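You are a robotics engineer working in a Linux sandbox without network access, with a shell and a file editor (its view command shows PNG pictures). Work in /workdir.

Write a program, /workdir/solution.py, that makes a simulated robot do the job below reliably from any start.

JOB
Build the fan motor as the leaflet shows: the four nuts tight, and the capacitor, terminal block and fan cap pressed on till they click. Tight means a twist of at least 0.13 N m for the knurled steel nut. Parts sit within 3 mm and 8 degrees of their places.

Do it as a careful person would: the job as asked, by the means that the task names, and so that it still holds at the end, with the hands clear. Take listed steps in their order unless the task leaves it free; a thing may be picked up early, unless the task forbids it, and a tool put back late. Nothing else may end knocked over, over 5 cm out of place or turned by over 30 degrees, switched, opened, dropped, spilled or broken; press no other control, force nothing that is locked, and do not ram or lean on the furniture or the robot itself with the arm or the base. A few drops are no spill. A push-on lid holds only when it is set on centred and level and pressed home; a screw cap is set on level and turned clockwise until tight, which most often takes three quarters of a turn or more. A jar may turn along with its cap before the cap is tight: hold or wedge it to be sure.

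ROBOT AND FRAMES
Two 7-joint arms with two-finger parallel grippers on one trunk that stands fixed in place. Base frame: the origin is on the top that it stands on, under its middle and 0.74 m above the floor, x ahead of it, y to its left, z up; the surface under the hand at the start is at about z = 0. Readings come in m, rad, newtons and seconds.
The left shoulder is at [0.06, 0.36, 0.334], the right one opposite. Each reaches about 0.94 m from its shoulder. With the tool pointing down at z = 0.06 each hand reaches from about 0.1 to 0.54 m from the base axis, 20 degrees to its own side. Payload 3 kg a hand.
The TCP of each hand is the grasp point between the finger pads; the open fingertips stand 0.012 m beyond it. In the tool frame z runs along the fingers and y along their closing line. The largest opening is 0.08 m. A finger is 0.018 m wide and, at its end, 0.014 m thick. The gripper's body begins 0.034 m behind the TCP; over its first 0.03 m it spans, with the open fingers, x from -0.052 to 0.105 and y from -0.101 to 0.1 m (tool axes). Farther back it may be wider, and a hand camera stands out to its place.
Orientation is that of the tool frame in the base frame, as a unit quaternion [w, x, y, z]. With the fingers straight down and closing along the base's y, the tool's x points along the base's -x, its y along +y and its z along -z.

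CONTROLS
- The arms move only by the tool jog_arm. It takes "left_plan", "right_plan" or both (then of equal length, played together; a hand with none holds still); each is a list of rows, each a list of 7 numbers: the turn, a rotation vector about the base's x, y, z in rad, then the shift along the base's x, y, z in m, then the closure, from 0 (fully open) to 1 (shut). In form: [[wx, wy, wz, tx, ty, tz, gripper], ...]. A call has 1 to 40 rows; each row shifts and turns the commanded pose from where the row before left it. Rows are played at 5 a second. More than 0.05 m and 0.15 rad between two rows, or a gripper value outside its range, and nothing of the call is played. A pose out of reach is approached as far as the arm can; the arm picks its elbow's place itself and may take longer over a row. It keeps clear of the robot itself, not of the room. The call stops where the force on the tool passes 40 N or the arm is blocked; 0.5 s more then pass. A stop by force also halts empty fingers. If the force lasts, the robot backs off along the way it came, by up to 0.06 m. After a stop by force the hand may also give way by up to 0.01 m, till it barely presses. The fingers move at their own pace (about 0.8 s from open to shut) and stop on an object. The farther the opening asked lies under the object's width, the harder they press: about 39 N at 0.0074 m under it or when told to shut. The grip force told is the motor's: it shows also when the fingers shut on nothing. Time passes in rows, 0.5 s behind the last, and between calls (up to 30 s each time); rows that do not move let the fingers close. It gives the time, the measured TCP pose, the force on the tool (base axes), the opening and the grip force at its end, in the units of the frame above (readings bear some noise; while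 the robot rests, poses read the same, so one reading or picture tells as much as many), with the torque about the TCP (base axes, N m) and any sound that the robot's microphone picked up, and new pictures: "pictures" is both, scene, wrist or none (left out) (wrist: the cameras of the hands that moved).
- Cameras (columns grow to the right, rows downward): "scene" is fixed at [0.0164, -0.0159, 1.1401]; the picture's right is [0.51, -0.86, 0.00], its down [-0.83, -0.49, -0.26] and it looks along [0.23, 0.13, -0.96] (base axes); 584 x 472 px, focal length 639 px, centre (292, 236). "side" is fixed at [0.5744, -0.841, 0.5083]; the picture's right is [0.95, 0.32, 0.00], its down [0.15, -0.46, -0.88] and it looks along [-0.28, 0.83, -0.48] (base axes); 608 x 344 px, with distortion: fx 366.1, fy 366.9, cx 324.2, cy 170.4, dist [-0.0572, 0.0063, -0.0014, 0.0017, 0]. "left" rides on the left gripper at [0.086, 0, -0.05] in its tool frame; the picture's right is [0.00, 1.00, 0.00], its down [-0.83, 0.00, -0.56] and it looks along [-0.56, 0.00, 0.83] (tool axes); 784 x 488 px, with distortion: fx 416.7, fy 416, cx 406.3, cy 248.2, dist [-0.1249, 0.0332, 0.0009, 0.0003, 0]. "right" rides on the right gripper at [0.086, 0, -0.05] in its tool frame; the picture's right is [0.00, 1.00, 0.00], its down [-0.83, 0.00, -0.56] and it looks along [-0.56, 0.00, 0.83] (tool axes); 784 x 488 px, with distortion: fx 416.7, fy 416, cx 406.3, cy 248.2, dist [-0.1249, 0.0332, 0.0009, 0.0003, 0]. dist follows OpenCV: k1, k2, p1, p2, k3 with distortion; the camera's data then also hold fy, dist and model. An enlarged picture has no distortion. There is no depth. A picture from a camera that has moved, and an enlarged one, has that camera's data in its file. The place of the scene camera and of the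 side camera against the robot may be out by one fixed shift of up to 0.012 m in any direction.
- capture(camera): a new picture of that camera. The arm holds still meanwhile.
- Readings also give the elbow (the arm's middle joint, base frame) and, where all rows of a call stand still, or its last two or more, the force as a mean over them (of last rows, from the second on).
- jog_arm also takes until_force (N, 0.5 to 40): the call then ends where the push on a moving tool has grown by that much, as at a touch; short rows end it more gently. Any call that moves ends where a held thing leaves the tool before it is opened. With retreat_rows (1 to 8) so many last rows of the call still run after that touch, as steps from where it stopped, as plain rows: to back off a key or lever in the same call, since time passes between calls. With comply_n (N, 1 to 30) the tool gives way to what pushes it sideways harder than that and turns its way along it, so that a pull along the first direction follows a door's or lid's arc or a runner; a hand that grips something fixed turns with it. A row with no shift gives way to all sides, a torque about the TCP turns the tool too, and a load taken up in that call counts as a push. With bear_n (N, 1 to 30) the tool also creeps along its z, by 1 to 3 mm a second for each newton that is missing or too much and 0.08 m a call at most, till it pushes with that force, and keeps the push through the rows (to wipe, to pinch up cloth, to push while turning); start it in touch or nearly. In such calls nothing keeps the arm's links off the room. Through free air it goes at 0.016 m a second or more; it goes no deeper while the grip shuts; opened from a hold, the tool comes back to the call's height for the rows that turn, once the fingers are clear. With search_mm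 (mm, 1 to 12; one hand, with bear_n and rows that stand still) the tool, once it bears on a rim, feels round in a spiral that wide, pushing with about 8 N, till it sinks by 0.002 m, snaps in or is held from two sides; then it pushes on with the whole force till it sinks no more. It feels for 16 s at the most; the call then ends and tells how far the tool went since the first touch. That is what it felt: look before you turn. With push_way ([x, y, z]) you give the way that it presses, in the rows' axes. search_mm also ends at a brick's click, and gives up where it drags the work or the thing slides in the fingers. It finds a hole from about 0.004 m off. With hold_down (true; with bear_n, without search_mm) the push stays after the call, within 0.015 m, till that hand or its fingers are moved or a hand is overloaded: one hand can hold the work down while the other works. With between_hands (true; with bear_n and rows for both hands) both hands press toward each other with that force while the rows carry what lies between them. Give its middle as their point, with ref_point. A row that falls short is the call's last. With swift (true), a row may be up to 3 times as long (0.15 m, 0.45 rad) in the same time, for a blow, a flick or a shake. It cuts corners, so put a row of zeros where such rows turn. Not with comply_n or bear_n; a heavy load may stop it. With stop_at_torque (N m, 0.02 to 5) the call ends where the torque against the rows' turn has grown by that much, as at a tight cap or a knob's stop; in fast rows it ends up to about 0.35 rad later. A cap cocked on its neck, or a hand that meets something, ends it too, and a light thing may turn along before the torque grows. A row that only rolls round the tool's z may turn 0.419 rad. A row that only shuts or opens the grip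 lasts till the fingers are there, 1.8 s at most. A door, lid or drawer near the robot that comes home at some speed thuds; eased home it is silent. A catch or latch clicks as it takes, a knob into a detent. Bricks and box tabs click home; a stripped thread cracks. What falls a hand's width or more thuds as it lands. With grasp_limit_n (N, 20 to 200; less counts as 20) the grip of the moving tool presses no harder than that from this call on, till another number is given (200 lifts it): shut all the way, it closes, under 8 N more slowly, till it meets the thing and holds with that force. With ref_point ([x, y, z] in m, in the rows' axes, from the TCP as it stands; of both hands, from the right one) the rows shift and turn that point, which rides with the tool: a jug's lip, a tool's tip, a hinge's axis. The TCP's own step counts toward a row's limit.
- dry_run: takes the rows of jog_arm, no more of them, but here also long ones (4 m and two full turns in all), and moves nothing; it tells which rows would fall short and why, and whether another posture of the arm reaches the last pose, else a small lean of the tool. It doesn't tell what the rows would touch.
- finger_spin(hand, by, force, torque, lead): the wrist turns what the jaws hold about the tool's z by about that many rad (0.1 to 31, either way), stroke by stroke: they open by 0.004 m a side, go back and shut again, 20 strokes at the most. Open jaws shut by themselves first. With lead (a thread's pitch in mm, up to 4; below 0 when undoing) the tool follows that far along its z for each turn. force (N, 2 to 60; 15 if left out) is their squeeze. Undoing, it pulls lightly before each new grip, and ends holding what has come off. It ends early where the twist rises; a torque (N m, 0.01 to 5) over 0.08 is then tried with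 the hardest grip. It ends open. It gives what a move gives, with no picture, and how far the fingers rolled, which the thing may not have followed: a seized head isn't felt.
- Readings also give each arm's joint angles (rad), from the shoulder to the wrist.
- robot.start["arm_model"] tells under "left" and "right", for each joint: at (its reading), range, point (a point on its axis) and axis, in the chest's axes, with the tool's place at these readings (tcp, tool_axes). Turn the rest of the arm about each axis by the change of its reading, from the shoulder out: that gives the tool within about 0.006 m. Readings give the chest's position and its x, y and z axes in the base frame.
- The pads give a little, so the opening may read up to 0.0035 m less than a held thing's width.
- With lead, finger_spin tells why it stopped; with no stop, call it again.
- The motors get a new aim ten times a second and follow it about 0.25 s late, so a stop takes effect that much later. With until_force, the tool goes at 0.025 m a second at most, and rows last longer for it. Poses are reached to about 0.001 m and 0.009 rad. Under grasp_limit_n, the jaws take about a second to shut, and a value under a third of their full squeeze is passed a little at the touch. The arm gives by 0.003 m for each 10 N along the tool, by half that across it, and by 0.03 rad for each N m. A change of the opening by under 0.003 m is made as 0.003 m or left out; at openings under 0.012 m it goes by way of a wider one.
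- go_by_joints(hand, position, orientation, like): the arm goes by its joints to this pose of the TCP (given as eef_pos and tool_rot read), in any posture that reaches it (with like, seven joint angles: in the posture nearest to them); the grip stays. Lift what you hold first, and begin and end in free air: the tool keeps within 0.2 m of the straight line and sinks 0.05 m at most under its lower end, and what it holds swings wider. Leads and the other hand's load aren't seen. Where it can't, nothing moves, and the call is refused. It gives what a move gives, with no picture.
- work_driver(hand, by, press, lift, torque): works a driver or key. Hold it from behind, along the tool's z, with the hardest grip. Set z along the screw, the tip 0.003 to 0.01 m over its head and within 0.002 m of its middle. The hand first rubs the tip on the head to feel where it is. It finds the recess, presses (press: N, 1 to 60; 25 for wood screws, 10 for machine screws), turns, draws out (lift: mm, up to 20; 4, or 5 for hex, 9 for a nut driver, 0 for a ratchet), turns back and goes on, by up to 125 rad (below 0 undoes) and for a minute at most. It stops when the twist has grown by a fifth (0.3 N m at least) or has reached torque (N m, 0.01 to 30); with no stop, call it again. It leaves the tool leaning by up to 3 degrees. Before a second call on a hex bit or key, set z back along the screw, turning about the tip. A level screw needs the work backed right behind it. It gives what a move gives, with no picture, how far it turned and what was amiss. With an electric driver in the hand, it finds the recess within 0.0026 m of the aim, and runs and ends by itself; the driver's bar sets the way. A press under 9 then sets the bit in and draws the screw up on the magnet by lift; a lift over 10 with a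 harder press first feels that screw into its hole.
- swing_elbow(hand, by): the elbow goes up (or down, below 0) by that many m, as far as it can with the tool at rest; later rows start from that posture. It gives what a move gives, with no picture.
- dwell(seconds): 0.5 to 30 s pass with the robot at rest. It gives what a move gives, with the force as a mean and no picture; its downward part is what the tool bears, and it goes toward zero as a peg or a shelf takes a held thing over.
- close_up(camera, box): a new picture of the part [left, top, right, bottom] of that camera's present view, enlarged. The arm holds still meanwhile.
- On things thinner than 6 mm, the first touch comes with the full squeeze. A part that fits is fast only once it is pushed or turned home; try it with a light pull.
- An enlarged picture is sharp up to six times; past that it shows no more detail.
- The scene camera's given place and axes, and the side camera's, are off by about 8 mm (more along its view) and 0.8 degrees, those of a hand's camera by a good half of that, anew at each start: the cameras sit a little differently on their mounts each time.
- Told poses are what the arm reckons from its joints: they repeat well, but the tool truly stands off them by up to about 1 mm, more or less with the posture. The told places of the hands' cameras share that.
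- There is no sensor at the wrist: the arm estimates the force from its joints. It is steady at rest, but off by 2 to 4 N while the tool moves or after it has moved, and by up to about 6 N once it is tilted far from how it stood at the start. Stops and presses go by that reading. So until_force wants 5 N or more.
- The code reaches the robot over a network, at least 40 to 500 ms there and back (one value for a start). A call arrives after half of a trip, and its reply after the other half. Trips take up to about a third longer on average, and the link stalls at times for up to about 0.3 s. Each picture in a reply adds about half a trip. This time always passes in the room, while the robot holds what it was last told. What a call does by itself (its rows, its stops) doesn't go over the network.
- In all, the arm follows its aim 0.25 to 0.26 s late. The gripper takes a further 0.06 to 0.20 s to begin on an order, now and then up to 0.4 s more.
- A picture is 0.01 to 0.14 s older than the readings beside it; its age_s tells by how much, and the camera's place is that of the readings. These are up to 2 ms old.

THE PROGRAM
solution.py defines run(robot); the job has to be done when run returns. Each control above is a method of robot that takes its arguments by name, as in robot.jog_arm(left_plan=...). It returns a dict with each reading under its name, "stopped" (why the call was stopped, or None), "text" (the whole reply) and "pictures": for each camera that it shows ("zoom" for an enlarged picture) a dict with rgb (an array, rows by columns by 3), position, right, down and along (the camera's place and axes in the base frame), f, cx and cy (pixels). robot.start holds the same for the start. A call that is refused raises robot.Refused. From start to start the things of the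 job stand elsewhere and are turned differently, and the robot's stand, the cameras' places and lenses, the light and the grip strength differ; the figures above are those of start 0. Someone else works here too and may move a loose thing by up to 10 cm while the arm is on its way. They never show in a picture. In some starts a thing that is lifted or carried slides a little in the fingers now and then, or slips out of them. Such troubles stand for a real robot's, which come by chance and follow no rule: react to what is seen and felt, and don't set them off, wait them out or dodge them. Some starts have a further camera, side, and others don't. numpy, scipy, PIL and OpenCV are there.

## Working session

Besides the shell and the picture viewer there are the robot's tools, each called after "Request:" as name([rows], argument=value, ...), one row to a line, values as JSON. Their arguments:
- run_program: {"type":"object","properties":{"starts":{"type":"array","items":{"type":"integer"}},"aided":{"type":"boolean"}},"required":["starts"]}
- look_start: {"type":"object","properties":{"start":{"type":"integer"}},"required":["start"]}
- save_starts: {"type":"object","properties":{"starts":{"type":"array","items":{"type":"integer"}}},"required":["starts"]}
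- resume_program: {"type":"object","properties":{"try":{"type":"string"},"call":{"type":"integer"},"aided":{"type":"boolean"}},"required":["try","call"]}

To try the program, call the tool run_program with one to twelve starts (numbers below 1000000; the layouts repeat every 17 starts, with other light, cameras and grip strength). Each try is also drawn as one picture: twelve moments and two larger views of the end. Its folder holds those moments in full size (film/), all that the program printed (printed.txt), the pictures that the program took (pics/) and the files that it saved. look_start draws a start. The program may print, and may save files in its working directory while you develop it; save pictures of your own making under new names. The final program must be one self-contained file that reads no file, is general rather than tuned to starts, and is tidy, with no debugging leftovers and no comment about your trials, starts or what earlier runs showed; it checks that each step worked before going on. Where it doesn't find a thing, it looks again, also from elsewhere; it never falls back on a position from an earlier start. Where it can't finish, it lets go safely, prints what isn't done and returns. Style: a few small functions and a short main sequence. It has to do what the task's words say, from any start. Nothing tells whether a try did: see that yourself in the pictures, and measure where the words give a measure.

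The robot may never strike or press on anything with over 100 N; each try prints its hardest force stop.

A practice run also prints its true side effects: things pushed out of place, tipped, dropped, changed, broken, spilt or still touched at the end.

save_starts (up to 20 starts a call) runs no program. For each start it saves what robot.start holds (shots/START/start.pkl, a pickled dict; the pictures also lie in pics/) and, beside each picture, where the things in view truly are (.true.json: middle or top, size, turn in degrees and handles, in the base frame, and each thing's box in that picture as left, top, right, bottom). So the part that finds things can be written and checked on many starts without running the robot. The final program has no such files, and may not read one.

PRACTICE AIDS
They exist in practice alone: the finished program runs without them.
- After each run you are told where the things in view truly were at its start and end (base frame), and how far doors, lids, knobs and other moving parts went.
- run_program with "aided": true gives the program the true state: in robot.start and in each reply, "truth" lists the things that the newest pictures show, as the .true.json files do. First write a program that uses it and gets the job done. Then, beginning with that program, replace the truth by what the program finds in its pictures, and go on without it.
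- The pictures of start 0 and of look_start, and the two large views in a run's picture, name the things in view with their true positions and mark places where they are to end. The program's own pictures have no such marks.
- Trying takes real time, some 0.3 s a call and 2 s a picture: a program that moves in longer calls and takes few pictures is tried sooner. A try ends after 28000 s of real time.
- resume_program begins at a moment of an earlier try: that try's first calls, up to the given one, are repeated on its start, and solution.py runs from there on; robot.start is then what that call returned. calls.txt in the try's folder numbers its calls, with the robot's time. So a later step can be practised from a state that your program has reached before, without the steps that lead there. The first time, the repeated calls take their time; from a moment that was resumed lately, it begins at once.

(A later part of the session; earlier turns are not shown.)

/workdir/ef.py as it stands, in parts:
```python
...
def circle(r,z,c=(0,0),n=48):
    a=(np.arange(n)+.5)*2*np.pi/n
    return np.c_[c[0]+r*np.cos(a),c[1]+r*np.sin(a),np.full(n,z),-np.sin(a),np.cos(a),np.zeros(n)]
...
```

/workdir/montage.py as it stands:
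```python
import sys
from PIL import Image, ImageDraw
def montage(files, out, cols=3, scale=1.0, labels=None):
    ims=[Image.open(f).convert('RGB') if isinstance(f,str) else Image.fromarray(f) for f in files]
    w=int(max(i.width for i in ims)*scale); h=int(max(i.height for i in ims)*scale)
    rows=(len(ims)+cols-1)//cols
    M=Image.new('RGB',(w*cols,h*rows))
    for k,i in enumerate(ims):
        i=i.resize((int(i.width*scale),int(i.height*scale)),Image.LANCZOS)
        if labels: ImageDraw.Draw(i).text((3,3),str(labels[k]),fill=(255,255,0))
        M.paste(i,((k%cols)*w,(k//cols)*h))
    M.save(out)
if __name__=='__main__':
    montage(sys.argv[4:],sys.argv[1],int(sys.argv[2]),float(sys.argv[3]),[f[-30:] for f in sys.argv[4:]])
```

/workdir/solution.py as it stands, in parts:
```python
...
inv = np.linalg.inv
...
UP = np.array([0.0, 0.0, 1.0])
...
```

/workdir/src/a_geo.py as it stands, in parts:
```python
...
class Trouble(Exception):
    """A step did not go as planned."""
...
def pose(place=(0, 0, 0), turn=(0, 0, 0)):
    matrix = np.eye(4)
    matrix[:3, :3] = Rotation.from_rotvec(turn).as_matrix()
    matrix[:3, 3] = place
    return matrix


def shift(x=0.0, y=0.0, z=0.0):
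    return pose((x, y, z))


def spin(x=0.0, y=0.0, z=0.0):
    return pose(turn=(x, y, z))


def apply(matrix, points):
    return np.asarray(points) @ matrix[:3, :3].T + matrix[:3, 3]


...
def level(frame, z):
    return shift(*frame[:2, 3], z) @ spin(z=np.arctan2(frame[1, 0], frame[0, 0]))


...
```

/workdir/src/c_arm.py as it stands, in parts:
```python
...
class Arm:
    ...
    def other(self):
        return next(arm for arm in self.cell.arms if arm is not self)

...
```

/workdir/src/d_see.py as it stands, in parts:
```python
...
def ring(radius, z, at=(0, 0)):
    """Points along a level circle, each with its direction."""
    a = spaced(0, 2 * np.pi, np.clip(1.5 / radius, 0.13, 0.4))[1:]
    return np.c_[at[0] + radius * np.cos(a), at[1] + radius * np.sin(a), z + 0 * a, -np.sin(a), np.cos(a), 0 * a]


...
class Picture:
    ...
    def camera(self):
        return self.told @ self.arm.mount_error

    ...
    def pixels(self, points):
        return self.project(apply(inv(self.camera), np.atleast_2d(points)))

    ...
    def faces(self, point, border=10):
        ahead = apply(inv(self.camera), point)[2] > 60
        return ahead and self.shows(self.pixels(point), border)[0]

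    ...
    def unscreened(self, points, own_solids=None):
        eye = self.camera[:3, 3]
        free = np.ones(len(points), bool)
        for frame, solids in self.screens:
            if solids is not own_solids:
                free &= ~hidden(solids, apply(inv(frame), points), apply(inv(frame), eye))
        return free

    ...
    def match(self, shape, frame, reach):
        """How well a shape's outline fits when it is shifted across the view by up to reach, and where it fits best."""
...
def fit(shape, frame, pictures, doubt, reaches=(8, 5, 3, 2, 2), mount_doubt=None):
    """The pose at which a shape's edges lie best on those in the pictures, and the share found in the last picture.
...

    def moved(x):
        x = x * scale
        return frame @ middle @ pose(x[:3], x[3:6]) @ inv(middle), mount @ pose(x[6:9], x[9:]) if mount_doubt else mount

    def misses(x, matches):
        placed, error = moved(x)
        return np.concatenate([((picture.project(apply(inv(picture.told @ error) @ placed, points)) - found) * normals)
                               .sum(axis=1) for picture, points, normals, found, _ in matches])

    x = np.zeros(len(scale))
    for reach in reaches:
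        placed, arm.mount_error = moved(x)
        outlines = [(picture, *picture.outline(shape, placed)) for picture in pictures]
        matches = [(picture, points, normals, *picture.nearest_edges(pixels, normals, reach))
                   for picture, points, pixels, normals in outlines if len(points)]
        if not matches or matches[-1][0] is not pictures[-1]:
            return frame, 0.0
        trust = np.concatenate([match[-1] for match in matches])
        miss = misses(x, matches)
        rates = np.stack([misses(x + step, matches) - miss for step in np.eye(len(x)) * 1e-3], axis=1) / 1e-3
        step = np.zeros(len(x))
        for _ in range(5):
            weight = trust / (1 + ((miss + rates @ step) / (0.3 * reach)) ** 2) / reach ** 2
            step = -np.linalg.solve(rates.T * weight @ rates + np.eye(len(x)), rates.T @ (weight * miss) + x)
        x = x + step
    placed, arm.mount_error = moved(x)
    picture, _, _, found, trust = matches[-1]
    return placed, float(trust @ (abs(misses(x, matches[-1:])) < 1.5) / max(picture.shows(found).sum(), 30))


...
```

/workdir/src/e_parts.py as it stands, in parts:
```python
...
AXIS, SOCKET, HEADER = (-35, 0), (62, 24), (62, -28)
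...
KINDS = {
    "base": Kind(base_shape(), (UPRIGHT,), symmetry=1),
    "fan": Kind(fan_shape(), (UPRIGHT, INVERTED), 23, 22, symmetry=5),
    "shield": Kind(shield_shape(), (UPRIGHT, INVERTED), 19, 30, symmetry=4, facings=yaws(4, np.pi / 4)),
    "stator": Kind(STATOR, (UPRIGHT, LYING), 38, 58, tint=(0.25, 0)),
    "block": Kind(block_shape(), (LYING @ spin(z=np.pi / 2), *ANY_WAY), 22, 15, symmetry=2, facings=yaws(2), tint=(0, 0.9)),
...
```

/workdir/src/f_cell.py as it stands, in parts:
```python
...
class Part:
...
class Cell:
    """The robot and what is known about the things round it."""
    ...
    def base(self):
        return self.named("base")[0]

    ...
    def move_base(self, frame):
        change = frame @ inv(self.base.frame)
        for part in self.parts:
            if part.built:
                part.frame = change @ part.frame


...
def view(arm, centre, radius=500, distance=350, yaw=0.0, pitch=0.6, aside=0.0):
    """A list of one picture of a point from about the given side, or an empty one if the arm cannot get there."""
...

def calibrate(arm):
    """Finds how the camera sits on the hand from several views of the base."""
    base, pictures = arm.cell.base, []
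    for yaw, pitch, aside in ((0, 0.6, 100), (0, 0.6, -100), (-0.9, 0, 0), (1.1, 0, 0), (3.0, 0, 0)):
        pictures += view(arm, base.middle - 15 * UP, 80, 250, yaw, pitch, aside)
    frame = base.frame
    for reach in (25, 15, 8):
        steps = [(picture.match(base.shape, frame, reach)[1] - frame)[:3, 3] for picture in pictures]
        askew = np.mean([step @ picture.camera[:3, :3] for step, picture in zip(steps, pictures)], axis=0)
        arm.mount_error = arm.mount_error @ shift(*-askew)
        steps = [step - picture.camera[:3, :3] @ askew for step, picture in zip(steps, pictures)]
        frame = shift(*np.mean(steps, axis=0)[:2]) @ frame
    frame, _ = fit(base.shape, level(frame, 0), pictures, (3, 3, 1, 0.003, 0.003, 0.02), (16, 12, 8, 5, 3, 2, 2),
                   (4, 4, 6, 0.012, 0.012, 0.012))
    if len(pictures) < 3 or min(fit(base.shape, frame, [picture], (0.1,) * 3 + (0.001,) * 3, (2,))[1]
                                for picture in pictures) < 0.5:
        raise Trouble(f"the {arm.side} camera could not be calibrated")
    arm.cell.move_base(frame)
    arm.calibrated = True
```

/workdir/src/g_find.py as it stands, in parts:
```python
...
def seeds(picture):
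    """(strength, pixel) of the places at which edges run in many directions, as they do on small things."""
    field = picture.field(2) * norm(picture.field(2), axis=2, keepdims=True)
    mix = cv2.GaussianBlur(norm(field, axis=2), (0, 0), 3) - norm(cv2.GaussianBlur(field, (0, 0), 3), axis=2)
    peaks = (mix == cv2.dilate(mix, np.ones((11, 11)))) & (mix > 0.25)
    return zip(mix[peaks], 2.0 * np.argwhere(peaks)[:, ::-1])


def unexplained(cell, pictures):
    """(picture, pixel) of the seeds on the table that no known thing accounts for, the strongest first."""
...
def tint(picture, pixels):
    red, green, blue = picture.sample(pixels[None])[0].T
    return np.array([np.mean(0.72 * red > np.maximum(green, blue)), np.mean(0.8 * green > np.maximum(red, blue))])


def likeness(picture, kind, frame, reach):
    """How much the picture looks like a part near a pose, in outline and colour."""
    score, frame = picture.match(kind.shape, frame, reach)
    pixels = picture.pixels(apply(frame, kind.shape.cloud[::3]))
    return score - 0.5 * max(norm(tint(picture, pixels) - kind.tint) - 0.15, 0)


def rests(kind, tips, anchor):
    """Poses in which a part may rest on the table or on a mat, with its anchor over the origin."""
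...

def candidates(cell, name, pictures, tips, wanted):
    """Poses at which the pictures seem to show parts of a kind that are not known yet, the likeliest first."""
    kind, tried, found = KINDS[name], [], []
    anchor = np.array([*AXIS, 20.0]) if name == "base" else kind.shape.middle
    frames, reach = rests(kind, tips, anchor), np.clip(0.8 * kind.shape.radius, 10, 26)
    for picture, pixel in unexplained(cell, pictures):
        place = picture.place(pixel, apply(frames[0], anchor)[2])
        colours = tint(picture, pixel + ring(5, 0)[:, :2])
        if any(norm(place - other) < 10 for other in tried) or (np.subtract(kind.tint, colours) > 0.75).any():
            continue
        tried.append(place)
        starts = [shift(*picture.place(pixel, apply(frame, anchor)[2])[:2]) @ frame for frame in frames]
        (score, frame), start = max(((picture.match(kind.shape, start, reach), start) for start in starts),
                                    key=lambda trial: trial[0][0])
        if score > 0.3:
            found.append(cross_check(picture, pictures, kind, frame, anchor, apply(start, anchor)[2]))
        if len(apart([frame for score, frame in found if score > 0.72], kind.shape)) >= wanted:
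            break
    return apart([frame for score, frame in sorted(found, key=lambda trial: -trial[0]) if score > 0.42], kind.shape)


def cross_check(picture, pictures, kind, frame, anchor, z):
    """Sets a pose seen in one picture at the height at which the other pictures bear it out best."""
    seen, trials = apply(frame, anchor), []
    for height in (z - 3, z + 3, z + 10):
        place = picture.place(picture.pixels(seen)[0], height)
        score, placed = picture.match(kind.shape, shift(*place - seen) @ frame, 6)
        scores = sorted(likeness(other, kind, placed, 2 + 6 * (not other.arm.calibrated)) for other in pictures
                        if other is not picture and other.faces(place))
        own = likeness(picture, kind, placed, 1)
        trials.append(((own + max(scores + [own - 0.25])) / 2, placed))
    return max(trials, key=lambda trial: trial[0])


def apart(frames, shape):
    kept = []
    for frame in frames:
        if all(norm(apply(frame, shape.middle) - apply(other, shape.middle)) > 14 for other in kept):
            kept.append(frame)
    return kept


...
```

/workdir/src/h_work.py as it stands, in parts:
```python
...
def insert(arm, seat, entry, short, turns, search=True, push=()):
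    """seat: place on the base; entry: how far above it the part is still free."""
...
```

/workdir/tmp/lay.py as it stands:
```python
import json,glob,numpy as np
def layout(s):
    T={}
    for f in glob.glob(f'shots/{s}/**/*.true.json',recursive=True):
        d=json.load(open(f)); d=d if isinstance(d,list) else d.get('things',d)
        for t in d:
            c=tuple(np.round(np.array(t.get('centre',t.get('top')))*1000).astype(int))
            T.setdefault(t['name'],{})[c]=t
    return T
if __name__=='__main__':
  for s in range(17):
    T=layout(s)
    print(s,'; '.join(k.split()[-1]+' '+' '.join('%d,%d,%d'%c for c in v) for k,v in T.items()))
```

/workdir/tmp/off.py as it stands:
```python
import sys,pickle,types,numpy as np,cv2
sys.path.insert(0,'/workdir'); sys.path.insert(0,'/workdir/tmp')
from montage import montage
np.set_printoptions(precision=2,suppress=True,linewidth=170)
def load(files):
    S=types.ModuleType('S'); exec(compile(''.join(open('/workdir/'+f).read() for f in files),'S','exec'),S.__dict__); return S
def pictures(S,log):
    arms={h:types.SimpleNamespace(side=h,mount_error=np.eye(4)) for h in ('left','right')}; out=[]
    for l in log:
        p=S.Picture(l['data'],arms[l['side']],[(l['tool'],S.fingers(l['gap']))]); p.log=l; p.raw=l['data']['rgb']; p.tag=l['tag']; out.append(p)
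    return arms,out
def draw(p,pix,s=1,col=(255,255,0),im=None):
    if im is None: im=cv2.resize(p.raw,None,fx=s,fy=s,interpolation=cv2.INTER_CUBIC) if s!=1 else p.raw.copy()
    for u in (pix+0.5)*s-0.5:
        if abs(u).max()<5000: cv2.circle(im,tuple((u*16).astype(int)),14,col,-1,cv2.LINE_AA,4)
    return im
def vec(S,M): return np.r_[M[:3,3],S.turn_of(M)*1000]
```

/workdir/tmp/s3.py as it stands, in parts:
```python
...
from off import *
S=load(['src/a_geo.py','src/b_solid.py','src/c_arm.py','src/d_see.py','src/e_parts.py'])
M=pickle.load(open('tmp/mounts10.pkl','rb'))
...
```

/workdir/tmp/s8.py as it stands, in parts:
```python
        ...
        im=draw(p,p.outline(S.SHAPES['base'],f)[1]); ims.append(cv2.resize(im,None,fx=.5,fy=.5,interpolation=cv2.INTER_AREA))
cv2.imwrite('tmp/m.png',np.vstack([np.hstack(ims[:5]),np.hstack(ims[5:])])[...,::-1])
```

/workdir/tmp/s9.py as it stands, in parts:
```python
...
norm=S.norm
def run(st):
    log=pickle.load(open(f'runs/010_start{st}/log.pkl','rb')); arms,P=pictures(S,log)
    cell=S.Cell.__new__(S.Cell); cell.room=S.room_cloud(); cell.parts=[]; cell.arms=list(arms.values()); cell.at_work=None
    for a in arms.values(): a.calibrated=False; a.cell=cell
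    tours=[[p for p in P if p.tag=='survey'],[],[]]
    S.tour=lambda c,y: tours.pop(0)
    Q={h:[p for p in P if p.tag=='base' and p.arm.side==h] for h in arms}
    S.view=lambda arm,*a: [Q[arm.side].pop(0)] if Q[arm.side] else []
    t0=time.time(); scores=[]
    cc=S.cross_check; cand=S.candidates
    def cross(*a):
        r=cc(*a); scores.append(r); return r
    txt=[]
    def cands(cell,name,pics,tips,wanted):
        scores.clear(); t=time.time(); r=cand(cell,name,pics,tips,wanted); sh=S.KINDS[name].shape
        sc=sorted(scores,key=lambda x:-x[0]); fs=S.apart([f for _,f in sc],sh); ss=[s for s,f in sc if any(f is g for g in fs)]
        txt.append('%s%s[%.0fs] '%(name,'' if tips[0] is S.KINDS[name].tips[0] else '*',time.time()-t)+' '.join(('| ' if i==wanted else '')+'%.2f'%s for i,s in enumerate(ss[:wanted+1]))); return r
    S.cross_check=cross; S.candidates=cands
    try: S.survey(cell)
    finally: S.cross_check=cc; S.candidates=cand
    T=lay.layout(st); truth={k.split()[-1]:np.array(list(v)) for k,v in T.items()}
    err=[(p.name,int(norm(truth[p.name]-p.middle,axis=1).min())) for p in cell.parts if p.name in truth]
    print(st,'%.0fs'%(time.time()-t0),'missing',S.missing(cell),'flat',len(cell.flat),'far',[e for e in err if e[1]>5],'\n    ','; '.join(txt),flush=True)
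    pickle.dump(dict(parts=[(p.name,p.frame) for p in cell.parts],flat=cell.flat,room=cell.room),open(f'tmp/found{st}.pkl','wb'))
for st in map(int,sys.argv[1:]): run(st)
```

```bash
cd /workdir; python3 - <<'EOF'
import re
p='src/d_see.py'; s=open(p).read()
old=s[s.index("    def moved(x):"):s.index("        outlines = [")]
new='''    def moved(x):
        x = x * scale
        if mount_doubt:
            arm.mount_error = mount @ pose(x[6:9], x[9:])
        return frame @ middle @ pose(x[:3], x[3:6]) @ inv(middle)

    def misses(x, matches):
        placed = moved(x)
        return np.concatenate([((picture.pixels(apply(placed, points)) - found) * normals).sum(axis=1)
                               for picture, points, normals, found, _ in matches])

    x = np.zeros(len(scale))
    for reach in reaches:
        placed = moved(x)
'''
s=s.replace(old,new)
s=s.replace("""    placed, arm.mount_error = moved(x)
    picture, _, _, found, trust = matches[-1]
    return placed, float(""","""    picture, _, _, found, trust = matches[-1]
    return moved(x), float(""")
open(p,'w').write(s)
EOF
cat > tmp/s10.py <<'EOF'
import sys; sys.path.insert(0,'tmp')
from off import *
S=load(['src/%s.py'%n for n in 'a_geo b_solid c_arm d_see e_parts f_cell g_find'.split()])
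import lay
M=pickle.load(open('tmp/mounts10.pkl','rb'))
for st in map(int,sys.argv[1:]):
    log=pickle.load(open(f'runs/010_start{st}/log.pkl','rb')); arms,P=pictures(S,log)
    t=list(lay.layout(st)['motor base'].values())[0]; c=np.array(t['centre'])*1000
    for h,arm in arms.items():
        Q=[p for p in P if p.tag=='base' and p.arm is arm]; Q0=list(Q)
        cell=S.Cell.__new__(S.Cell); cell.parts=[S.Part('base',S.shift(c[0]+5,c[1]-4,0)@S.spin(z=np.radians(t['yaw']+2)))]; arm.cell=cell
        S.view=lambda arm,*a: [Q.pop(0)] if Q else []
        try: S.calibrate(arm); ok='ok'
        except S.Trouble as e: ok=e
        print(st,h,ok,len(Q0),vec(S,arm.mount_error),'| old',vec(S,M[st][h]),np.array([S.fit(cell.base.shape,cell.base.frame,[p],(0.1,)*3+(0.001,)*3,(2,))[1] for p in Q0]))
EOF
OMP_NUM_THREADS=1 python3 tmp/s10.py 0 1 3 4 5 7 9 12 13 15
```

```text
0 left ok 5 [  1.03   3.28  -5.88  -2.93   0.8  -10.  ] | old [ 1.03  3.24 -5.88 -3.09  0.83 -9.98] [0.89 0.96 0.88 0.93 0.93]
0 right ok 5 [ -5.42  -2.85  -3.34   7.17 -10.62  -4.25] | old [ -1.16  -2.72  -1.63  -2.85 -10.5    6.05] [0.82 0.94 0.83 0.88 0.87]
1 left ok 5 [ 0.7   0.84 -3.53 -9.78 -5.83 -1.45] | old [ 0.7   0.81 -3.53 -9.89 -5.83 -1.42] [0.87 0.94 0.84 0.89 0.93]
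1 right ok 5 [-0.55  5.33 -0.73  7.23  2.58  0.08] | old [-0.55  5.3  -0.72  7.15  2.56  0.11] [0.81 0.92 0.8  0.92 0.86]
3 left ok 5 [ 2.86  0.22  8.46 -6.15  8.13 -1.4 ] | old [ 5.57  0.83  7.02 -3.07 -4.42 -0.13] [0.81 0.84 0.81 0.85 0.88]
3 right ok 5 [  4.48   1.6  -13.38  -1.84   1.08  -7.31] | old [  4.46   1.58 -13.36  -1.91   1.14  -7.24] [0.78 0.92 0.82 0.9  0.85]
4 left ok 5 [ 5.49  0.51 -2.46 -3.83 -3.44 -2.94] | old [ 5.47  0.49 -2.46 -3.89 -3.37 -2.9 ] [0.86 0.93 0.87 0.9  0.91]
4 right ok 5 [-0.53 -1.67 -5.38  2.49  5.21 -2.52] | old [-0.5  -1.64 -5.37  2.59  5.11 -2.46] [0.79 0.92 0.83 0.87 0.87]
5 left ok 5 [-0.67 -2.69 -1.53  4.07 -4.83 -9.89] | old [-0.66 -2.66 -1.52  4.17 -4.89 -9.87] [0.88 0.94 0.88 0.94 0.93]
5 right ok 5 [-5.36  1.95 -4.14 -0.49  7.38  2.6 ] | old [-5.32  1.93 -4.14 -0.55  7.26  2.65] [0.82 0.92 0.84 0.92 0.87]
7 left ok 5 [  1.9    2.54  -2.89 -15.36   0.46  -4.48] | old [  1.89   2.49  -2.89 -15.55   0.49  -4.45] [0.87 0.95 0.84 0.91 0.92]
7 right ok 5 [-2.84  1.05  0.48  6.92 -3.08  7.48] | old [-2.81  1.04  0.48  6.91 -3.19  7.52] [0.77 0.93 0.78 0.88 0.85]
9 left ok 5 [ 4.44  1.58  0.71 -5.48  7.09  7.49] | old [ 4.41  1.51  0.7  -5.75  7.21  7.51] [0.85 0.92 0.79 0.88 0.87]
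9 right ok 5 [ 1.07  0.34  4.59  5.12 -1.21  1.39] | old [ 1.07  0.34  4.59  5.12 -1.24  1.41] [0.76 0.94 0.84 0.93 0.88]
12 left ok 5 [-0.55  1.19 -3.64 -4.07  6.21 -4.58] | old [-0.57  1.16 -3.64 -4.21  6.26 -4.56] [0.79 0.85 0.84 0.84 0.89]
12 right ok 5 [ 1.93  0.54  1.11 -3.32 -6.49 -3.65] | old [ 1.95  0.53  1.12 -3.36 -6.55 -3.58] [0.8  0.92 0.81 0.91 0.84]
13 left ok 5 [-1.98  0.27 -5.37 -3.47 -5.45  5.23] | old [-1.95  0.26 -5.37 -3.52 -5.54  5.24] [0.84 0.93 0.85 0.89 0.86]
13 right ok 5 [ 3.64  0.85 -1.66 -9.12 -0.92  7.95] | old [ 3.63  0.83 -1.65 -9.19 -0.9   7.97] [0.84 0.96 0.84 0.92 0.93]
15 left the left camera could not be calibrated 5 [  1.54  -0.09 -11.86 -12.9    4.4    4.37] | old [  1.88   2.84 -15.59   0.61   2.35   7.91] [0.25 0.32 0.25 0.26 0.31]
15 right ok 5 [-2.5   3.92 -1.06  5.77  0.44  2.4 ] | old [-2.47  3.9  -1.05  5.73  0.31  2.51] [0.77 0.94 0.8  0.92 0.85]
```

```bash
cd /workdir; python3 - <<'EOF'
p='src/f_cell.py'; s=open(p).read()
old=s[s.index("def calibrate(arm):"):]
new='''def rough_mount(arm, pictures, back):
    """Shifts the camera and the base till they agree, the camera being set back so far: (score, mount error, base)."""
    arm.mount_error, frame, shape = shift(z=-back), arm.cell.base.frame, arm.cell.base.shape
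    for reach in (25, 15, 8):
        scores, frames = zip(*[picture.match(shape, frame, reach) for picture in pictures])
        steps = [(found - frame)[:3, 3] for found in frames]
        askew = np.mean([step @ picture.camera[:3, :3] for step, picture in zip(steps, pictures)], axis=0)
        arm.mount_error = arm.mount_error @ shift(*-askew)
        steps = [step - picture.camera[:3, :3] @ askew for step, picture in zip(steps, pictures)]
        frame = shift(*np.mean(steps, axis=0)[:2]) @ frame
    return sum(scores), arm.mount_error, level(frame, 0)


def calibrate(arm):
    """Finds how the camera sits on the hand from several views of the base."""
    base, pictures = arm.cell.base, []
    for yaw, pitch, aside in ((0, 0.6, 100), (0, 0.6, -100), (-0.9, 0, 0), (1.1, 0, 0), (3.0, 0, 0)):
        pictures += view(arm, base.middle - 15 * UP, 80, 250, yaw, pitch, aside)
    trials = [rough_mount(arm, pictures, back) for back in range(-24, 25, 6) if len(pictures) >= 3]
    for _, arm.mount_error, frame in sorted(trials, key=lambda trial: -trial[0])[:3]:
        frame, _ = fit(base.shape, frame, pictures, (3, 3, 1, 0.003, 0.003, 0.02), (16, 12, 8, 5, 3, 2, 2),
                       (4, 4, 6, 0.012, 0.012, 0.012))
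        if min(fit(base.shape, frame, [picture], (0.1,) * 3 + (0.001,) * 3, (2,))[1] for picture in pictures) > 0.55:
            arm.cell.move_base(frame)
            arm.calibrated = True
            return
    arm.mount_error = np.eye(4)
    raise Trouble(f"the {arm.side} camera could not be calibrated")
'''
s=s.replace(old,new); open(p,'w').write(s)
EOF
time OMP_NUM_THREADS=1 python3 tmp/s10.py 0 3 12 15 7
```

```text
0 left ok 5 [  1.03   3.28  -5.88  -2.96   0.8  -10.  ] | old [ 1.03  3.24 -5.88 -3.09  0.83 -9.98] [0.89 0.96 0.88 0.93 0.93]
0 right ok 5 [ -5.42  -2.85  -3.34   7.17 -10.62  -4.25] | old [ -1.16  -2.72  -1.63  -2.85 -10.5    6.05] [0.82 0.94 0.83 0.88 0.87]
3 left ok 5 [ 2.86  0.21  8.47 -6.17  8.12 -1.39] | old [ 5.57  0.83  7.02 -3.07 -4.42 -0.13] [0.82 0.84 0.81 0.85 0.88]
3 right ok 5 [  4.47   1.6  -13.39  -1.87   1.12  -7.36] | old [  4.46   1.58 -13.36  -1.91   1.14  -7.24] [0.78 0.92 0.82 0.9  0.85]
12 left ok 5 [-0.56  1.19 -3.64 -4.08  6.22 -4.59] | old [-0.57  1.16 -3.64 -4.21  6.26 -4.56] [0.79 0.85 0.84 0.84 0.89]
12 right ok 5 [ 1.93  0.54  1.11 -3.32 -6.49 -3.65] | old [ 1.95  0.53  1.12 -3.36 -6.55 -3.58] [0.8  0.92 0.81 0.91 0.84]
15 left ok 5 [  0.18   3.44 -16.15   4.23   9.14   4.78] | old [  1.88   2.84 -15.59   0.61   2.35   7.91] [0.85 0.9  0.81 0.83 0.94]
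15 right ok 5 [-2.5   3.92 -1.06  5.77  0.44  2.4 ] | old [-2.47  3.9  -1.05  5.73  0.31  2.51] [0.77 0.94 0.8  0.92 0.85]
7 left ok 5 [  1.91   2.55  -2.89 -15.34   0.43  -4.48] | old [  1.89   2.49  -2.89 -15.55   0.49  -4.45] [0.86 0.95 0.84 0.91 0.92]
7 right ok 5 [-2.84  1.05  0.48  6.92 -3.08  7.48] | old [-2.81  1.04  0.48  6.91 -3.19  7.52] [0.77 0.93 0.78 0.88 0.85]
real	0m14.209s
user	0m13.704s
sys	0m0.227s
```

```bash
cd /workdir; python3 - <<'EOF'
p='src/g_find.py'; s=open(p).read()
old=s[s.index("def candidates("):s.index("def apart(")]
new='''def candidates(cell, name, pictures, tips, wanted):
    """Poses at which the pictures seem to show parts of a kind that are not known yet, the likeliest first."""
    kind, tried, found = KINDS[name], [], []
    anchor = np.array([*AXIS, 20.0]) if name == "base" else kind.shape.middle
    frames, reach = rests(kind, tips, anchor), np.clip(0.8 * kind.shape.radius, 10, 26)
    sure = 0.55 if kind.symmetry and kind.shape.radius > 40 else 0.75
    for picture, pixel in unexplained(cell, pictures):
        place = picture.place(pixel, apply(frames[0], anchor)[2])
        colours = tint(picture, pixel + ring(5, 0)[:, :2])
        if any(norm(place - other) < 10 for other in tried) or (np.subtract(kind.tint, colours) > 0.75).any():
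            continue
        tried.append(place)
        starts = [shift(*picture.place(pixel, apply(frame, anchor)[2])[:2]) @ frame for frame in frames]
        (score, frame), start = max(((picture.match(kind.shape, start, reach), start) for start in starts),
                                    key=lambda trial: trial[0][0])
        seen = apply(frame, anchor)
        for raised in (0, 10) if score > 0.27 else ():
            place = picture.place(picture.pixels(seen)[0], apply(start, anchor)[2] + raised)
            found.append(cross_check(picture, pictures, kind, shift(*place - seen) @ frame))
        if len(apart([frame for score, frame in found if score > sure], kind.shape)) >= wanted:
            break
    return apart([frame for score, frame in sorted(found, key=lambda trial: -trial[0]) if score > 0.45], kind.shape)


def cross_check(picture, pictures, kind, frame):
    """Fits a pose seen in one picture to all that show the place, and tells how well the best two bear it out."""
    middle = apply(frame, kind.shape.middle)
    views = [other for other in pictures if other is not picture and other.arm.calibrated and other.faces(middle)
             and other.unscreened(middle[None]).all()] + [picture]
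    frame, _ = fit(kind.shape, frame, views, (4, 4, 4, 0.06, 0.06, 0.06), (5, 3, 2, 2))
    scores = sorted(likeness(other, kind, frame, 1) for other in views)
    lowest = apply(frame, kind.shape.hull)[:, 2].min()
    return np.mean(([scores[0] - 0.2] + scores)[-2:]) - max(-4 - lowest, lowest - 17, 0) / 30, frame


'''
s=s.replace(old,new); open(p,'w').write(s)
EOF
(OMP_NUM_THREADS=1 timeout 560 python3 tmp/s9.py 5 12 0 1 3 > tmp/a.txt 2>&1 &) ; OMP_NUM_THREADS=1 timeout 560 python3 tmp/s9.py 7 15 4 9 13 > tmp/b.txt 2>&1; sleep 5; cat tmp/a.txt tmp/b.txt
```

```text
5 63s missing [] flat 128 far [] 
     base[4s] 0.71; fan[1s] 0.87; shield[2s] 0.82; stator[4s] 0.68 | 0.51; block[2s] 0.75 | 0.38; cap[1s] 0.85 | 0.65; bearing[2s] 0.94 0.94 | 0.54; rotor[7s] 0.66 | 0.33; stand[2s] 0.78 | 0.29; capacitor[20s] 0.73 | 0.50; nut[4s] 0.82 0.80 0.76 0.68 | 0.40; sleeve[2s] 0.86 0.83 0.76 0.76 | 0.25
12 57s missing [] flat 239 far [] 
     base[4s] 0.68; fan[1s] 0.86; shield[1s] 0.81; stator[2s] 0.46 | 0.26; block[2s] 0.69 | 0.46; cap[1s] 0.68 | 0.64; bearing[2s] 0.93 0.92 | 0.61; rotor[7s] 0.46 | 0.32; stand[2s] 0.76 | 0.34; capacitor[21s] 0.68 | 0.53; nut[2s] 0.84 0.83 0.80 0.77; sleeve[2s] 0.85 0.84 0.79 0.76
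0 39s missing [] flat 217 far [] 
     base[6s] 0.69; fan[1s] 0.89 | 0.47; shield[2s] 0.84; stator[3s] 0.52 | 0.34; block[1s] 0.76 | 0.29; cap[1s] 0.86 | 0.71; bearing[2s] 0.94 0.93 | 0.59; rotor[5s] 0.64 | 0.50; stand[2s] 0.78 | 0.32; capacitor[3s] 0.75 | 0.39; nut[2s] 0.82 0.81 0.78 0.76 | 0.51; sleeve[2s] 0.85 0.85 0.84 0.84
1 59s missing [] flat 97 far [('sleeve', 6)] 
     base[4s] 0.70; fan[2s] 0.88 | 0.50; shield[1s] 0.86; stator[4s] 0.66 | 0.30; block[2s] 0.65; cap[1s] 0.88 | 0.71; bearing[1s] 0.95 0.94; rotor[7s] 0.56 | 0.40; stand[2s] 0.80 | 0.39; capacitor[18s] 0.72 | 0.44; nut[4s] 0.81 0.77 0.69 0.60 | 0.37; sleeve[3s] 0.86 0.84 0.79 0.68 | 0.28
3 82s missing [] flat 144 far [] 
     base[8s] 0.56; fan[1s] 0.86; shield[1s] 0.82; stator[11s] 0.67 | 0.55; block[2s] 0.75; cap[2s] 0.87 | 0.62; bearing[4s] 0.92 0.91 | 0.65; rotor[11s] 0.58 | 0.35; stand[4s] 0.77 | 0.46; capacitor[22s] 0.69 | 0.36; nut[4s] 0.87 0.85 0.81 0.75 | 0.50; sleeve[2s] 0.84 0.83 0.80 0.79 | 0.46
7 65s missing [] flat 211 far [('rotor', 304)] 
     base[6s] 0.63; fan[1s] 0.80; shield[2s] 0.71; stator[4s] 0.66 | 0.42; block[2s] 0.65 | 0.35; cap[1s] 0.72 | 0.59; bearing[1s] 0.93 0.92 | 0.62; rotor[4s] 0.54 | 0.50; stand[3s] 0.70 | 0.43; capacitor[21s] 0.58 | 0.35; nut[5s] 0.86 0.83 0.79 0.72 | 0.36; sleeve[3s] 0.85 0.85 0.83 0.82 | 0.37
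15 141s missing ['rotor', 'nut'] flat 244 far [('cap', 587), ('bearing', 597), ('nut', 382), ('nut', 183), ('sleeve', 60), ('sleeve', 120)] 
     base[12s] 0.57 | 0.38; fan[1s] 0.84; shield[2s] 0.81 | 0.39; stator[2s] 0.60 | 0.24; block[2s] 0.65 | 0.39; cap[1s] 0.69 | 0.64; bearing[5s] 0.93 0.55 | 0.53; rotor[6s] 0.36 | 0.32; stand[2s] 0.79 | 0.40; capacitor[3s] 0.75 | 0.24; nut[4s] 0.83 0.81 0.46 0.44 | 0.35; sleeve[2s] 0.86 0.84 0.83 0.82; rotor*[13s] 0.18 | 0.14; nut*[8s] 0.38 | 0.36; rotor[3s] 0.36 | 0.29; nut[2s] 0.28 | 0.26; rotor*[12s] 0.18 | 0.14; nut*[8s] 0.38 | 0.36; rotor[3s] 0.36 | 0.29; nut[2s] 0.28 | 0.26; rotor*[13s] 0.18 | 0.14; nut*[8s] 0.38 | 0.36
4 87s missing [] flat 84 far [('bearing', 9), ('nut', 6), ('sleeve', 6)] 
     base[6s] 0.67 | 0.54; fan[1s] 0.86; shield[1s] 0.85; stator[5s] 0.69 | 0.44; block[1s] 0.54 | 0.28; cap[1s] 0.87 | 0.64; bearing[1s] 0.95 0.95 | 0.65; rotor[17s] 0.62 | 0.39; stand[5s] 0.80 | 0.42; capacitor[29s] 0.68 | 0.45; nut[5s] 0.86 0.83 0.76 0.68 | 0.38; sleeve[4s] 0.86 0.84 0.68 0.67 | 0.35
9 61s missing [] flat 156 far [('capacitor', 705), ('sleeve', 6)] 
     base[7s] 0.70 | 0.18; fan[1s] 0.86; shield[1s] 0.86; stator[3s] 0.70 | 0.23; block[2s] 0.53 | 0.04; cap[1s] 0.86 | 0.70; bearing[2s] 0.94 0.92 | 0.59; rotor[8s] 0.63 | 0.41; stand[2s] 0.81 | 0.34; capacitor[15s] 0.83 | 0.61; nut[4s] 0.87 0.84 0.83 0.66 | 0.40; sleeve[4s] 0.82 0.80 0.80 0.62 | 0.38
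13 66s missing [] flat 199 far [] 
     base[4s] 0.68; fan[1s] 0.85; shield[2s] 0.83; stator[4s] 0.58 | 0.33; block[3s] 0.59 | 0.31; cap[1s] 0.86 | 0.66; bearing[2s] 0.94 0.93 | 0.53; rotor[7s] 0.64 | 0.46; stand[2s] 0.75 | 0.39; capacitor[19s] 0.69 | 0.37; nut[4s] 0.83 0.82 0.78 0.74 | 0.49; sleeve[4s] 0.82 0.81 0.78 0.75 | 0.26
```

```bash
cd /workdir; cat > tmp/s11.py <<'EOF'
import sys; sys.path.insert(0,'tmp')
from off import *
S=load(['src/%s.py'%n for n in 'a_geo b_solid c_arm d_see e_parts f_cell g_find'.split()])
import lay
st=int(sys.argv[1])
log=pickle.load(open(f'runs/010_start{st}/log.pkl','rb')); arms,P=pictures(S,log)
t=list(lay.layout(st)['motor base'].values())[0]; c=np.array(t['centre'])*1000
for h,arm in arms.items():
    Q=[p for p in P if p.tag=='base' and p.arm is arm]
    cell=S.Cell.__new__(S.Cell); cell.parts=[S.Part('base',S.shift(c[0],c[1],0)@S.spin(z=np.radians(t['yaw'])))]; arm.cell=cell
    S.view=lambda arm,*a: [Q.pop(0)] if Q else []
    S.calibrate(arm)
F=pickle.load(open(f'tmp/found{st}.pkl','rb'))
ims=[]
for p in [p for p in P if p.tag=='survey']:
    im=p.raw.copy()
    for n,f in F['parts']:
        m=S.apply(f,S.KINDS[n].shape.middle)
        if p.faces(m,0):
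            u=p.pixels(m)[0]; cv2.putText(im,n[:5],(int(u[0])+8,int(u[1])-8),0,.45,(255,255,0),1); cv2.circle(im,(int(u[0]),int(u[1])),2,(255,255,0),-1)
    for s,u in S.seeds(p): cv2.circle(im,(int(u[0]),int(u[1])),2,(255,0,255),1)
    ims.append(im)
print([(n,S.apply(f,S.KINDS[n].shape.middle).round().tolist()) for n,f in F['parts']])
print('; '.join(k.split()[-1]+' '+' '.join('%d,%d,%d'%c for c in v) for k,v in lay.layout(st).items()))
while len(ims)%2: ims.append(0*ims[0])
cv2.imwrite('tmp/m.png',np.vstack([np.hstack(ims[i:i+2]) for i in range(0,len(ims),2)])[...,::-1])
EOF
OMP_NUM_THREADS=1 python3 tmp/s11.py 15
```

```text
[('base', [354.0, 90.0, 40.0]), ('fan', [455.0, -100.0, 14.0]), ('shield', [375.0, -374.0, 8.0]), ('stator', [383.0, 484.0, 28.0]), ('block', [260.0, -24.0, 6.0]), ('cap', [330.0, 330.0, 19.0]), ('bearing', [338.0, 412.0, 15.0]), ('bearing', [264.0, -260.0, 16.0]), ('stand', [416.0, 288.0, 17.0]), ('capacitor', [403.0, -242.0, 19.0]), ('nut', [187.0, 136.0, 6.0]), ('nut', [356.0, -208.0, 12.0]), ('nut', [219.0, -83.0, 7.0]), ('sleeve', [263.0, 471.0, 34.0]), ('sleeve', [251.0, 351.0, 32.0]), ('sleeve', [245.0, 291.0, 32.0]), ('sleeve', [257.0, 411.0, 34.0])]
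base 354,90,41; bearing 337,413,17 329,334,17; stator 382,484,29; rotor 610,359,52; sleeve 262,471,34 256,411,34; shield 376,-373,9; fan 458,-99,14; nut 357,-207,13 265,-260,13; capacitor 403,-240,19; block 260,-23,7; cap 228,-249,10; leaflet 620,90,133; t-shirt 618,-291,46
```

View /workdir/tmp/m.png

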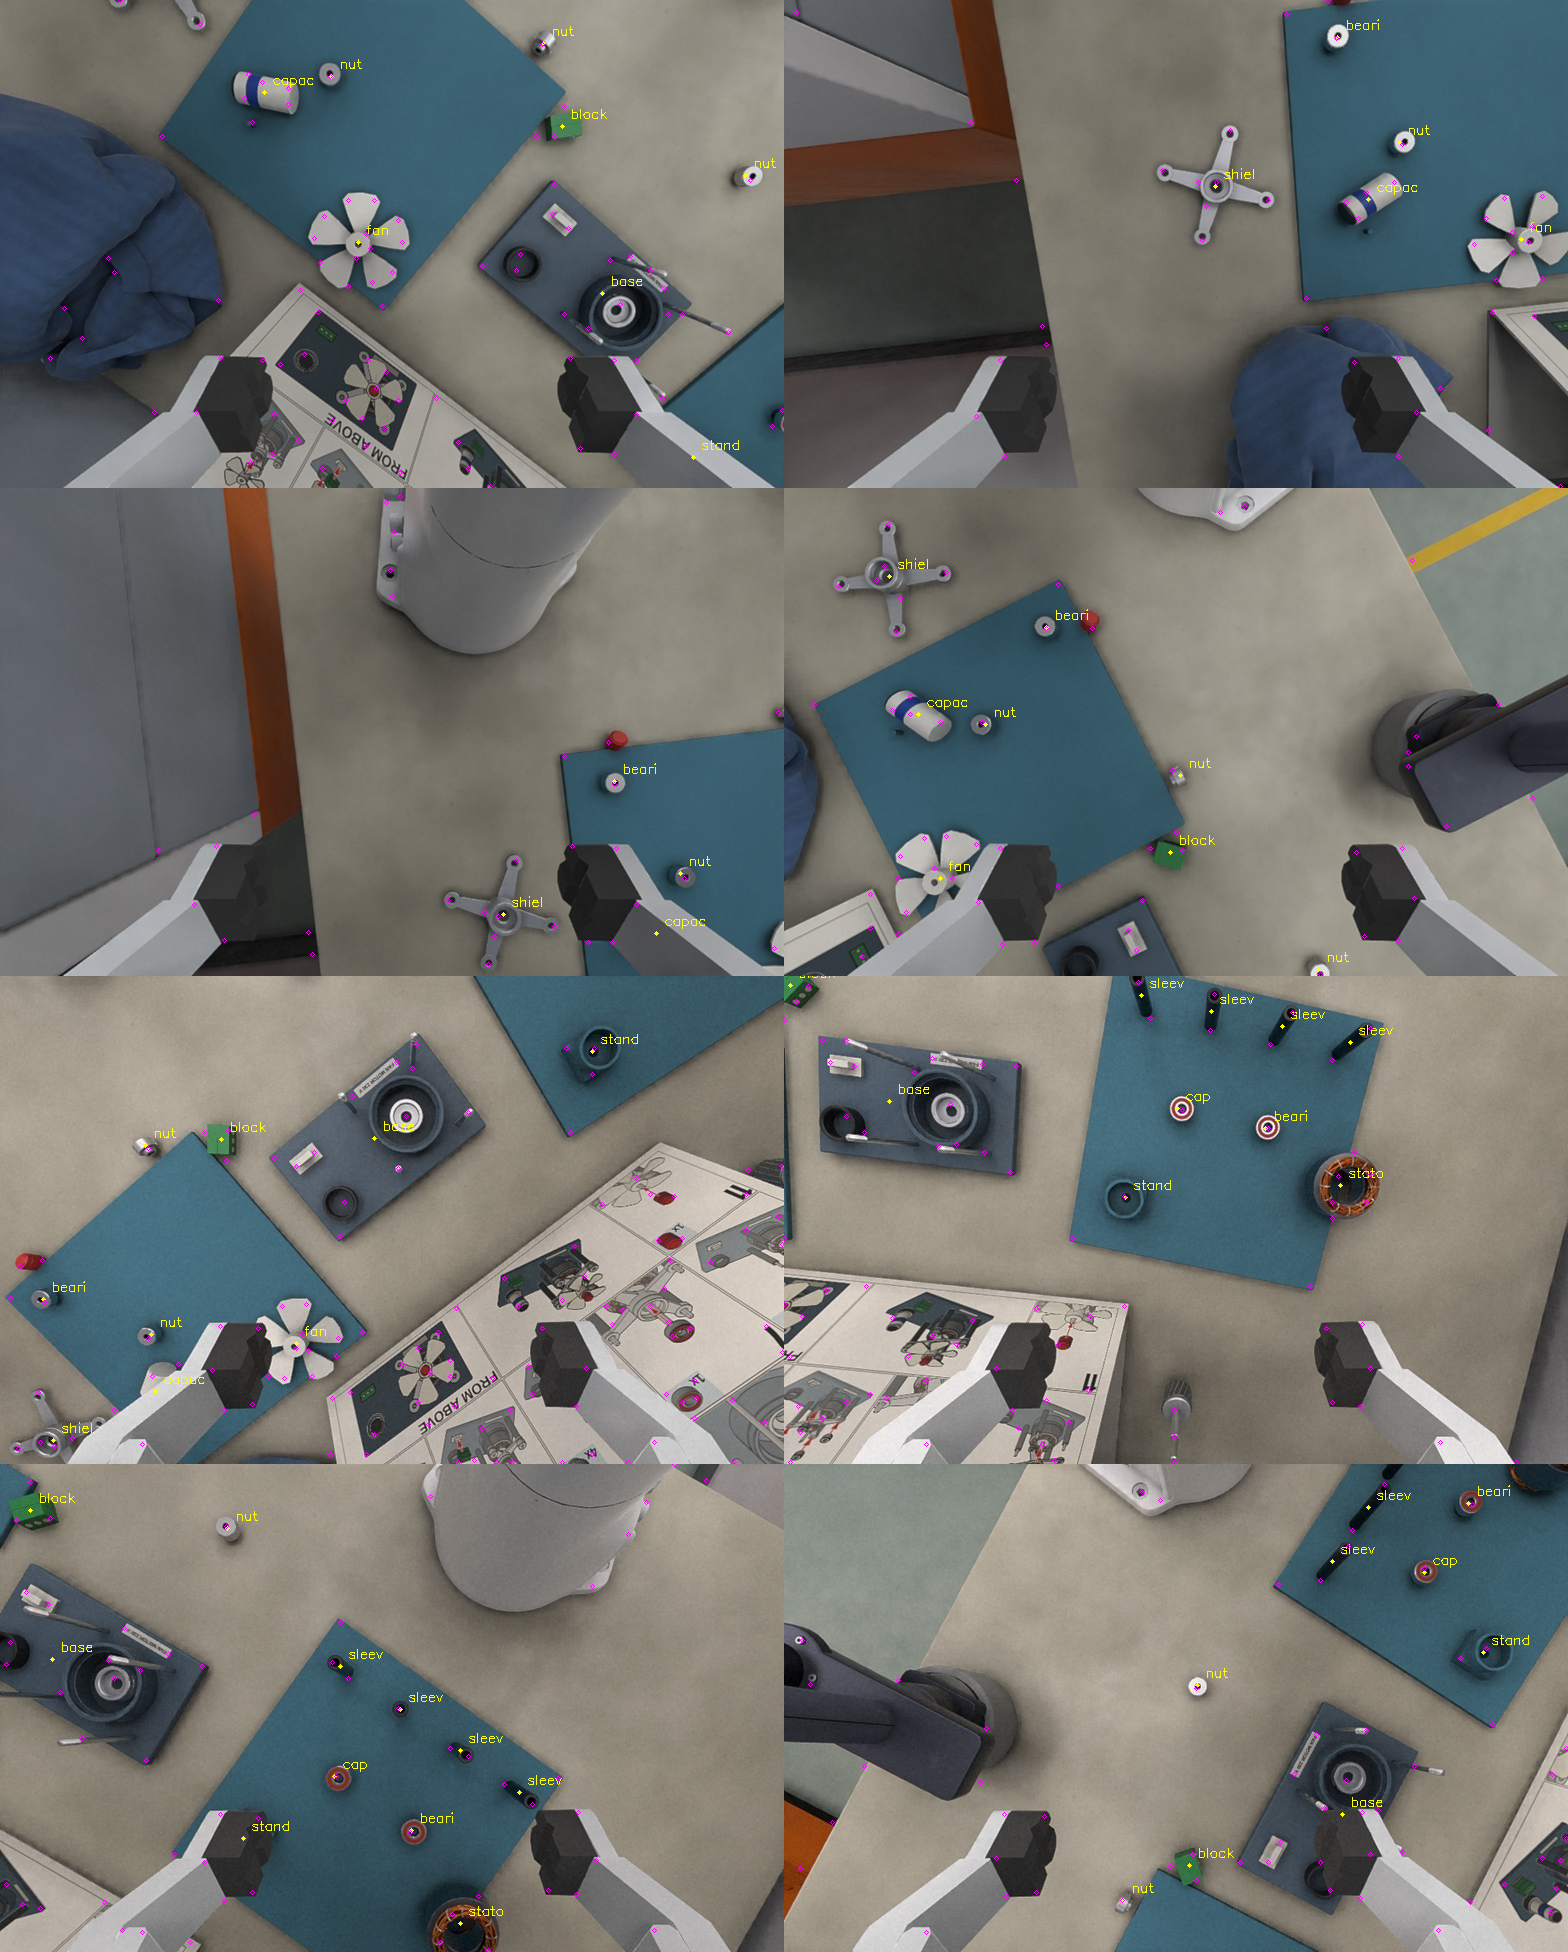

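```bash
cd /workdir; OMP_NUM_THREADS=1 python3 tmp/s11.py 9; python3 -c "
import cv2;im=cv2.imread('tmp/m.png');cv2.imwrite('tmp/a.png',cv2.resize(im,None,fx=.7,fy=.7,interpolation=cv2.INTER_AREA))"; OMP_NUM_THREADS=1 python3 tmp/s11.py 7;python3 -c "
import cv2;im=cv2.imread('tmp/m.png');cv2.imwrite('tmp/b.png',cv2.resize(im,None,fx=.7,fy=.7,interpolation=cv2.INTER_AREA))"
```

```text
[('base', [276.0, 45.0, 41.0]), ('fan', [368.0, -329.0, 14.0]), ('shield', [379.0, -148.0, 13.0]), ('stator', [34.0, 177.0, 21.0]), ('block', [356.0, -79.0, 11.0]), ('cap', [258.0, -132.0, 17.0]), ('bearing', [299.0, 335.0, 16.0]), ('bearing', [299.0, 255.0, 16.0]), ('rotor', [374.0, 124.0, 50.0]), ('stand', [389.0, 220.0, 16.0]), ('capacitor', [540.0, -607.0, 17.0]), ('nut', [201.0, -97.0, 12.0]), ('nut', [272.0, -99.0, 12.0]), ('nut', [272.0, -326.0, 9.0]), ('nut', [217.0, -315.0, 18.0]), ('sleeve', [219.0, 265.0, 34.0]), ('sleeve', [219.0, 205.0, 34.0]), ('sleeve', [219.0, 325.0, 33.0]), ('sleeve', [220.0, 385.0, 41.0])]
base 277,46,41; bearing 300,335,17 300,255,17; stator 36,178,23; rotor 374,124,52; sleeve 220,385,34 220,325,34 220,265,34 220,205,34; shield 380,-147,15; fan 368,-328,14; nut 273,-98,13 201,-96,13 273,-327,13 218,-312,13; capacitor 73,-78,13
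[('base', [367.0, -98.0, 41.0]), ('fan', [231.0, -576.0, 8.0]), ('shield', [440.0, -474.0, 15.0]), ('stator', [156.0, -2.0, 22.0]), ('block', [94.0, -151.0, 8.0]), ('cap', [175.0, -378.0, 19.0]), ('bearing', [350.0, 185.0, 15.0]), ('bearing', [350.0, 105.0, 16.0]), ('rotor', [439.0, 69.0, 55.0]), ('stand', [441.0, 71.0, 15.0]), ('capacitor', [128.0, -496.0, 15.0]), ('nut', [271.0, -454.0, 14.0]), ('nut', [275.0, -369.0, 12.0]), ('nut', [246.0, -130.0, 6.0]), ('nut', [117.0, -226.0, 7.0]), ('sleeve', [270.0, 55.0, 33.0]), ('sleeve', [270.0, 115.0, 33.0]), ('sleeve', [270.0, 175.0, 33.0]), ('sleeve', [270.0, 235.0, 33.0])]
base 366,-97,41; bearing 350,185,17 350,105,17; stator 156,-2,23; rotor 135,72,52; sleeve 270,235,34 270,175,34 270,115,34 270,55,34; shield 441,-473,15; fan 232,-576,8; nut 246,-130,7 275,-368,13 117,-226,7 271,-454,13; capacitor 127,-496,13
```

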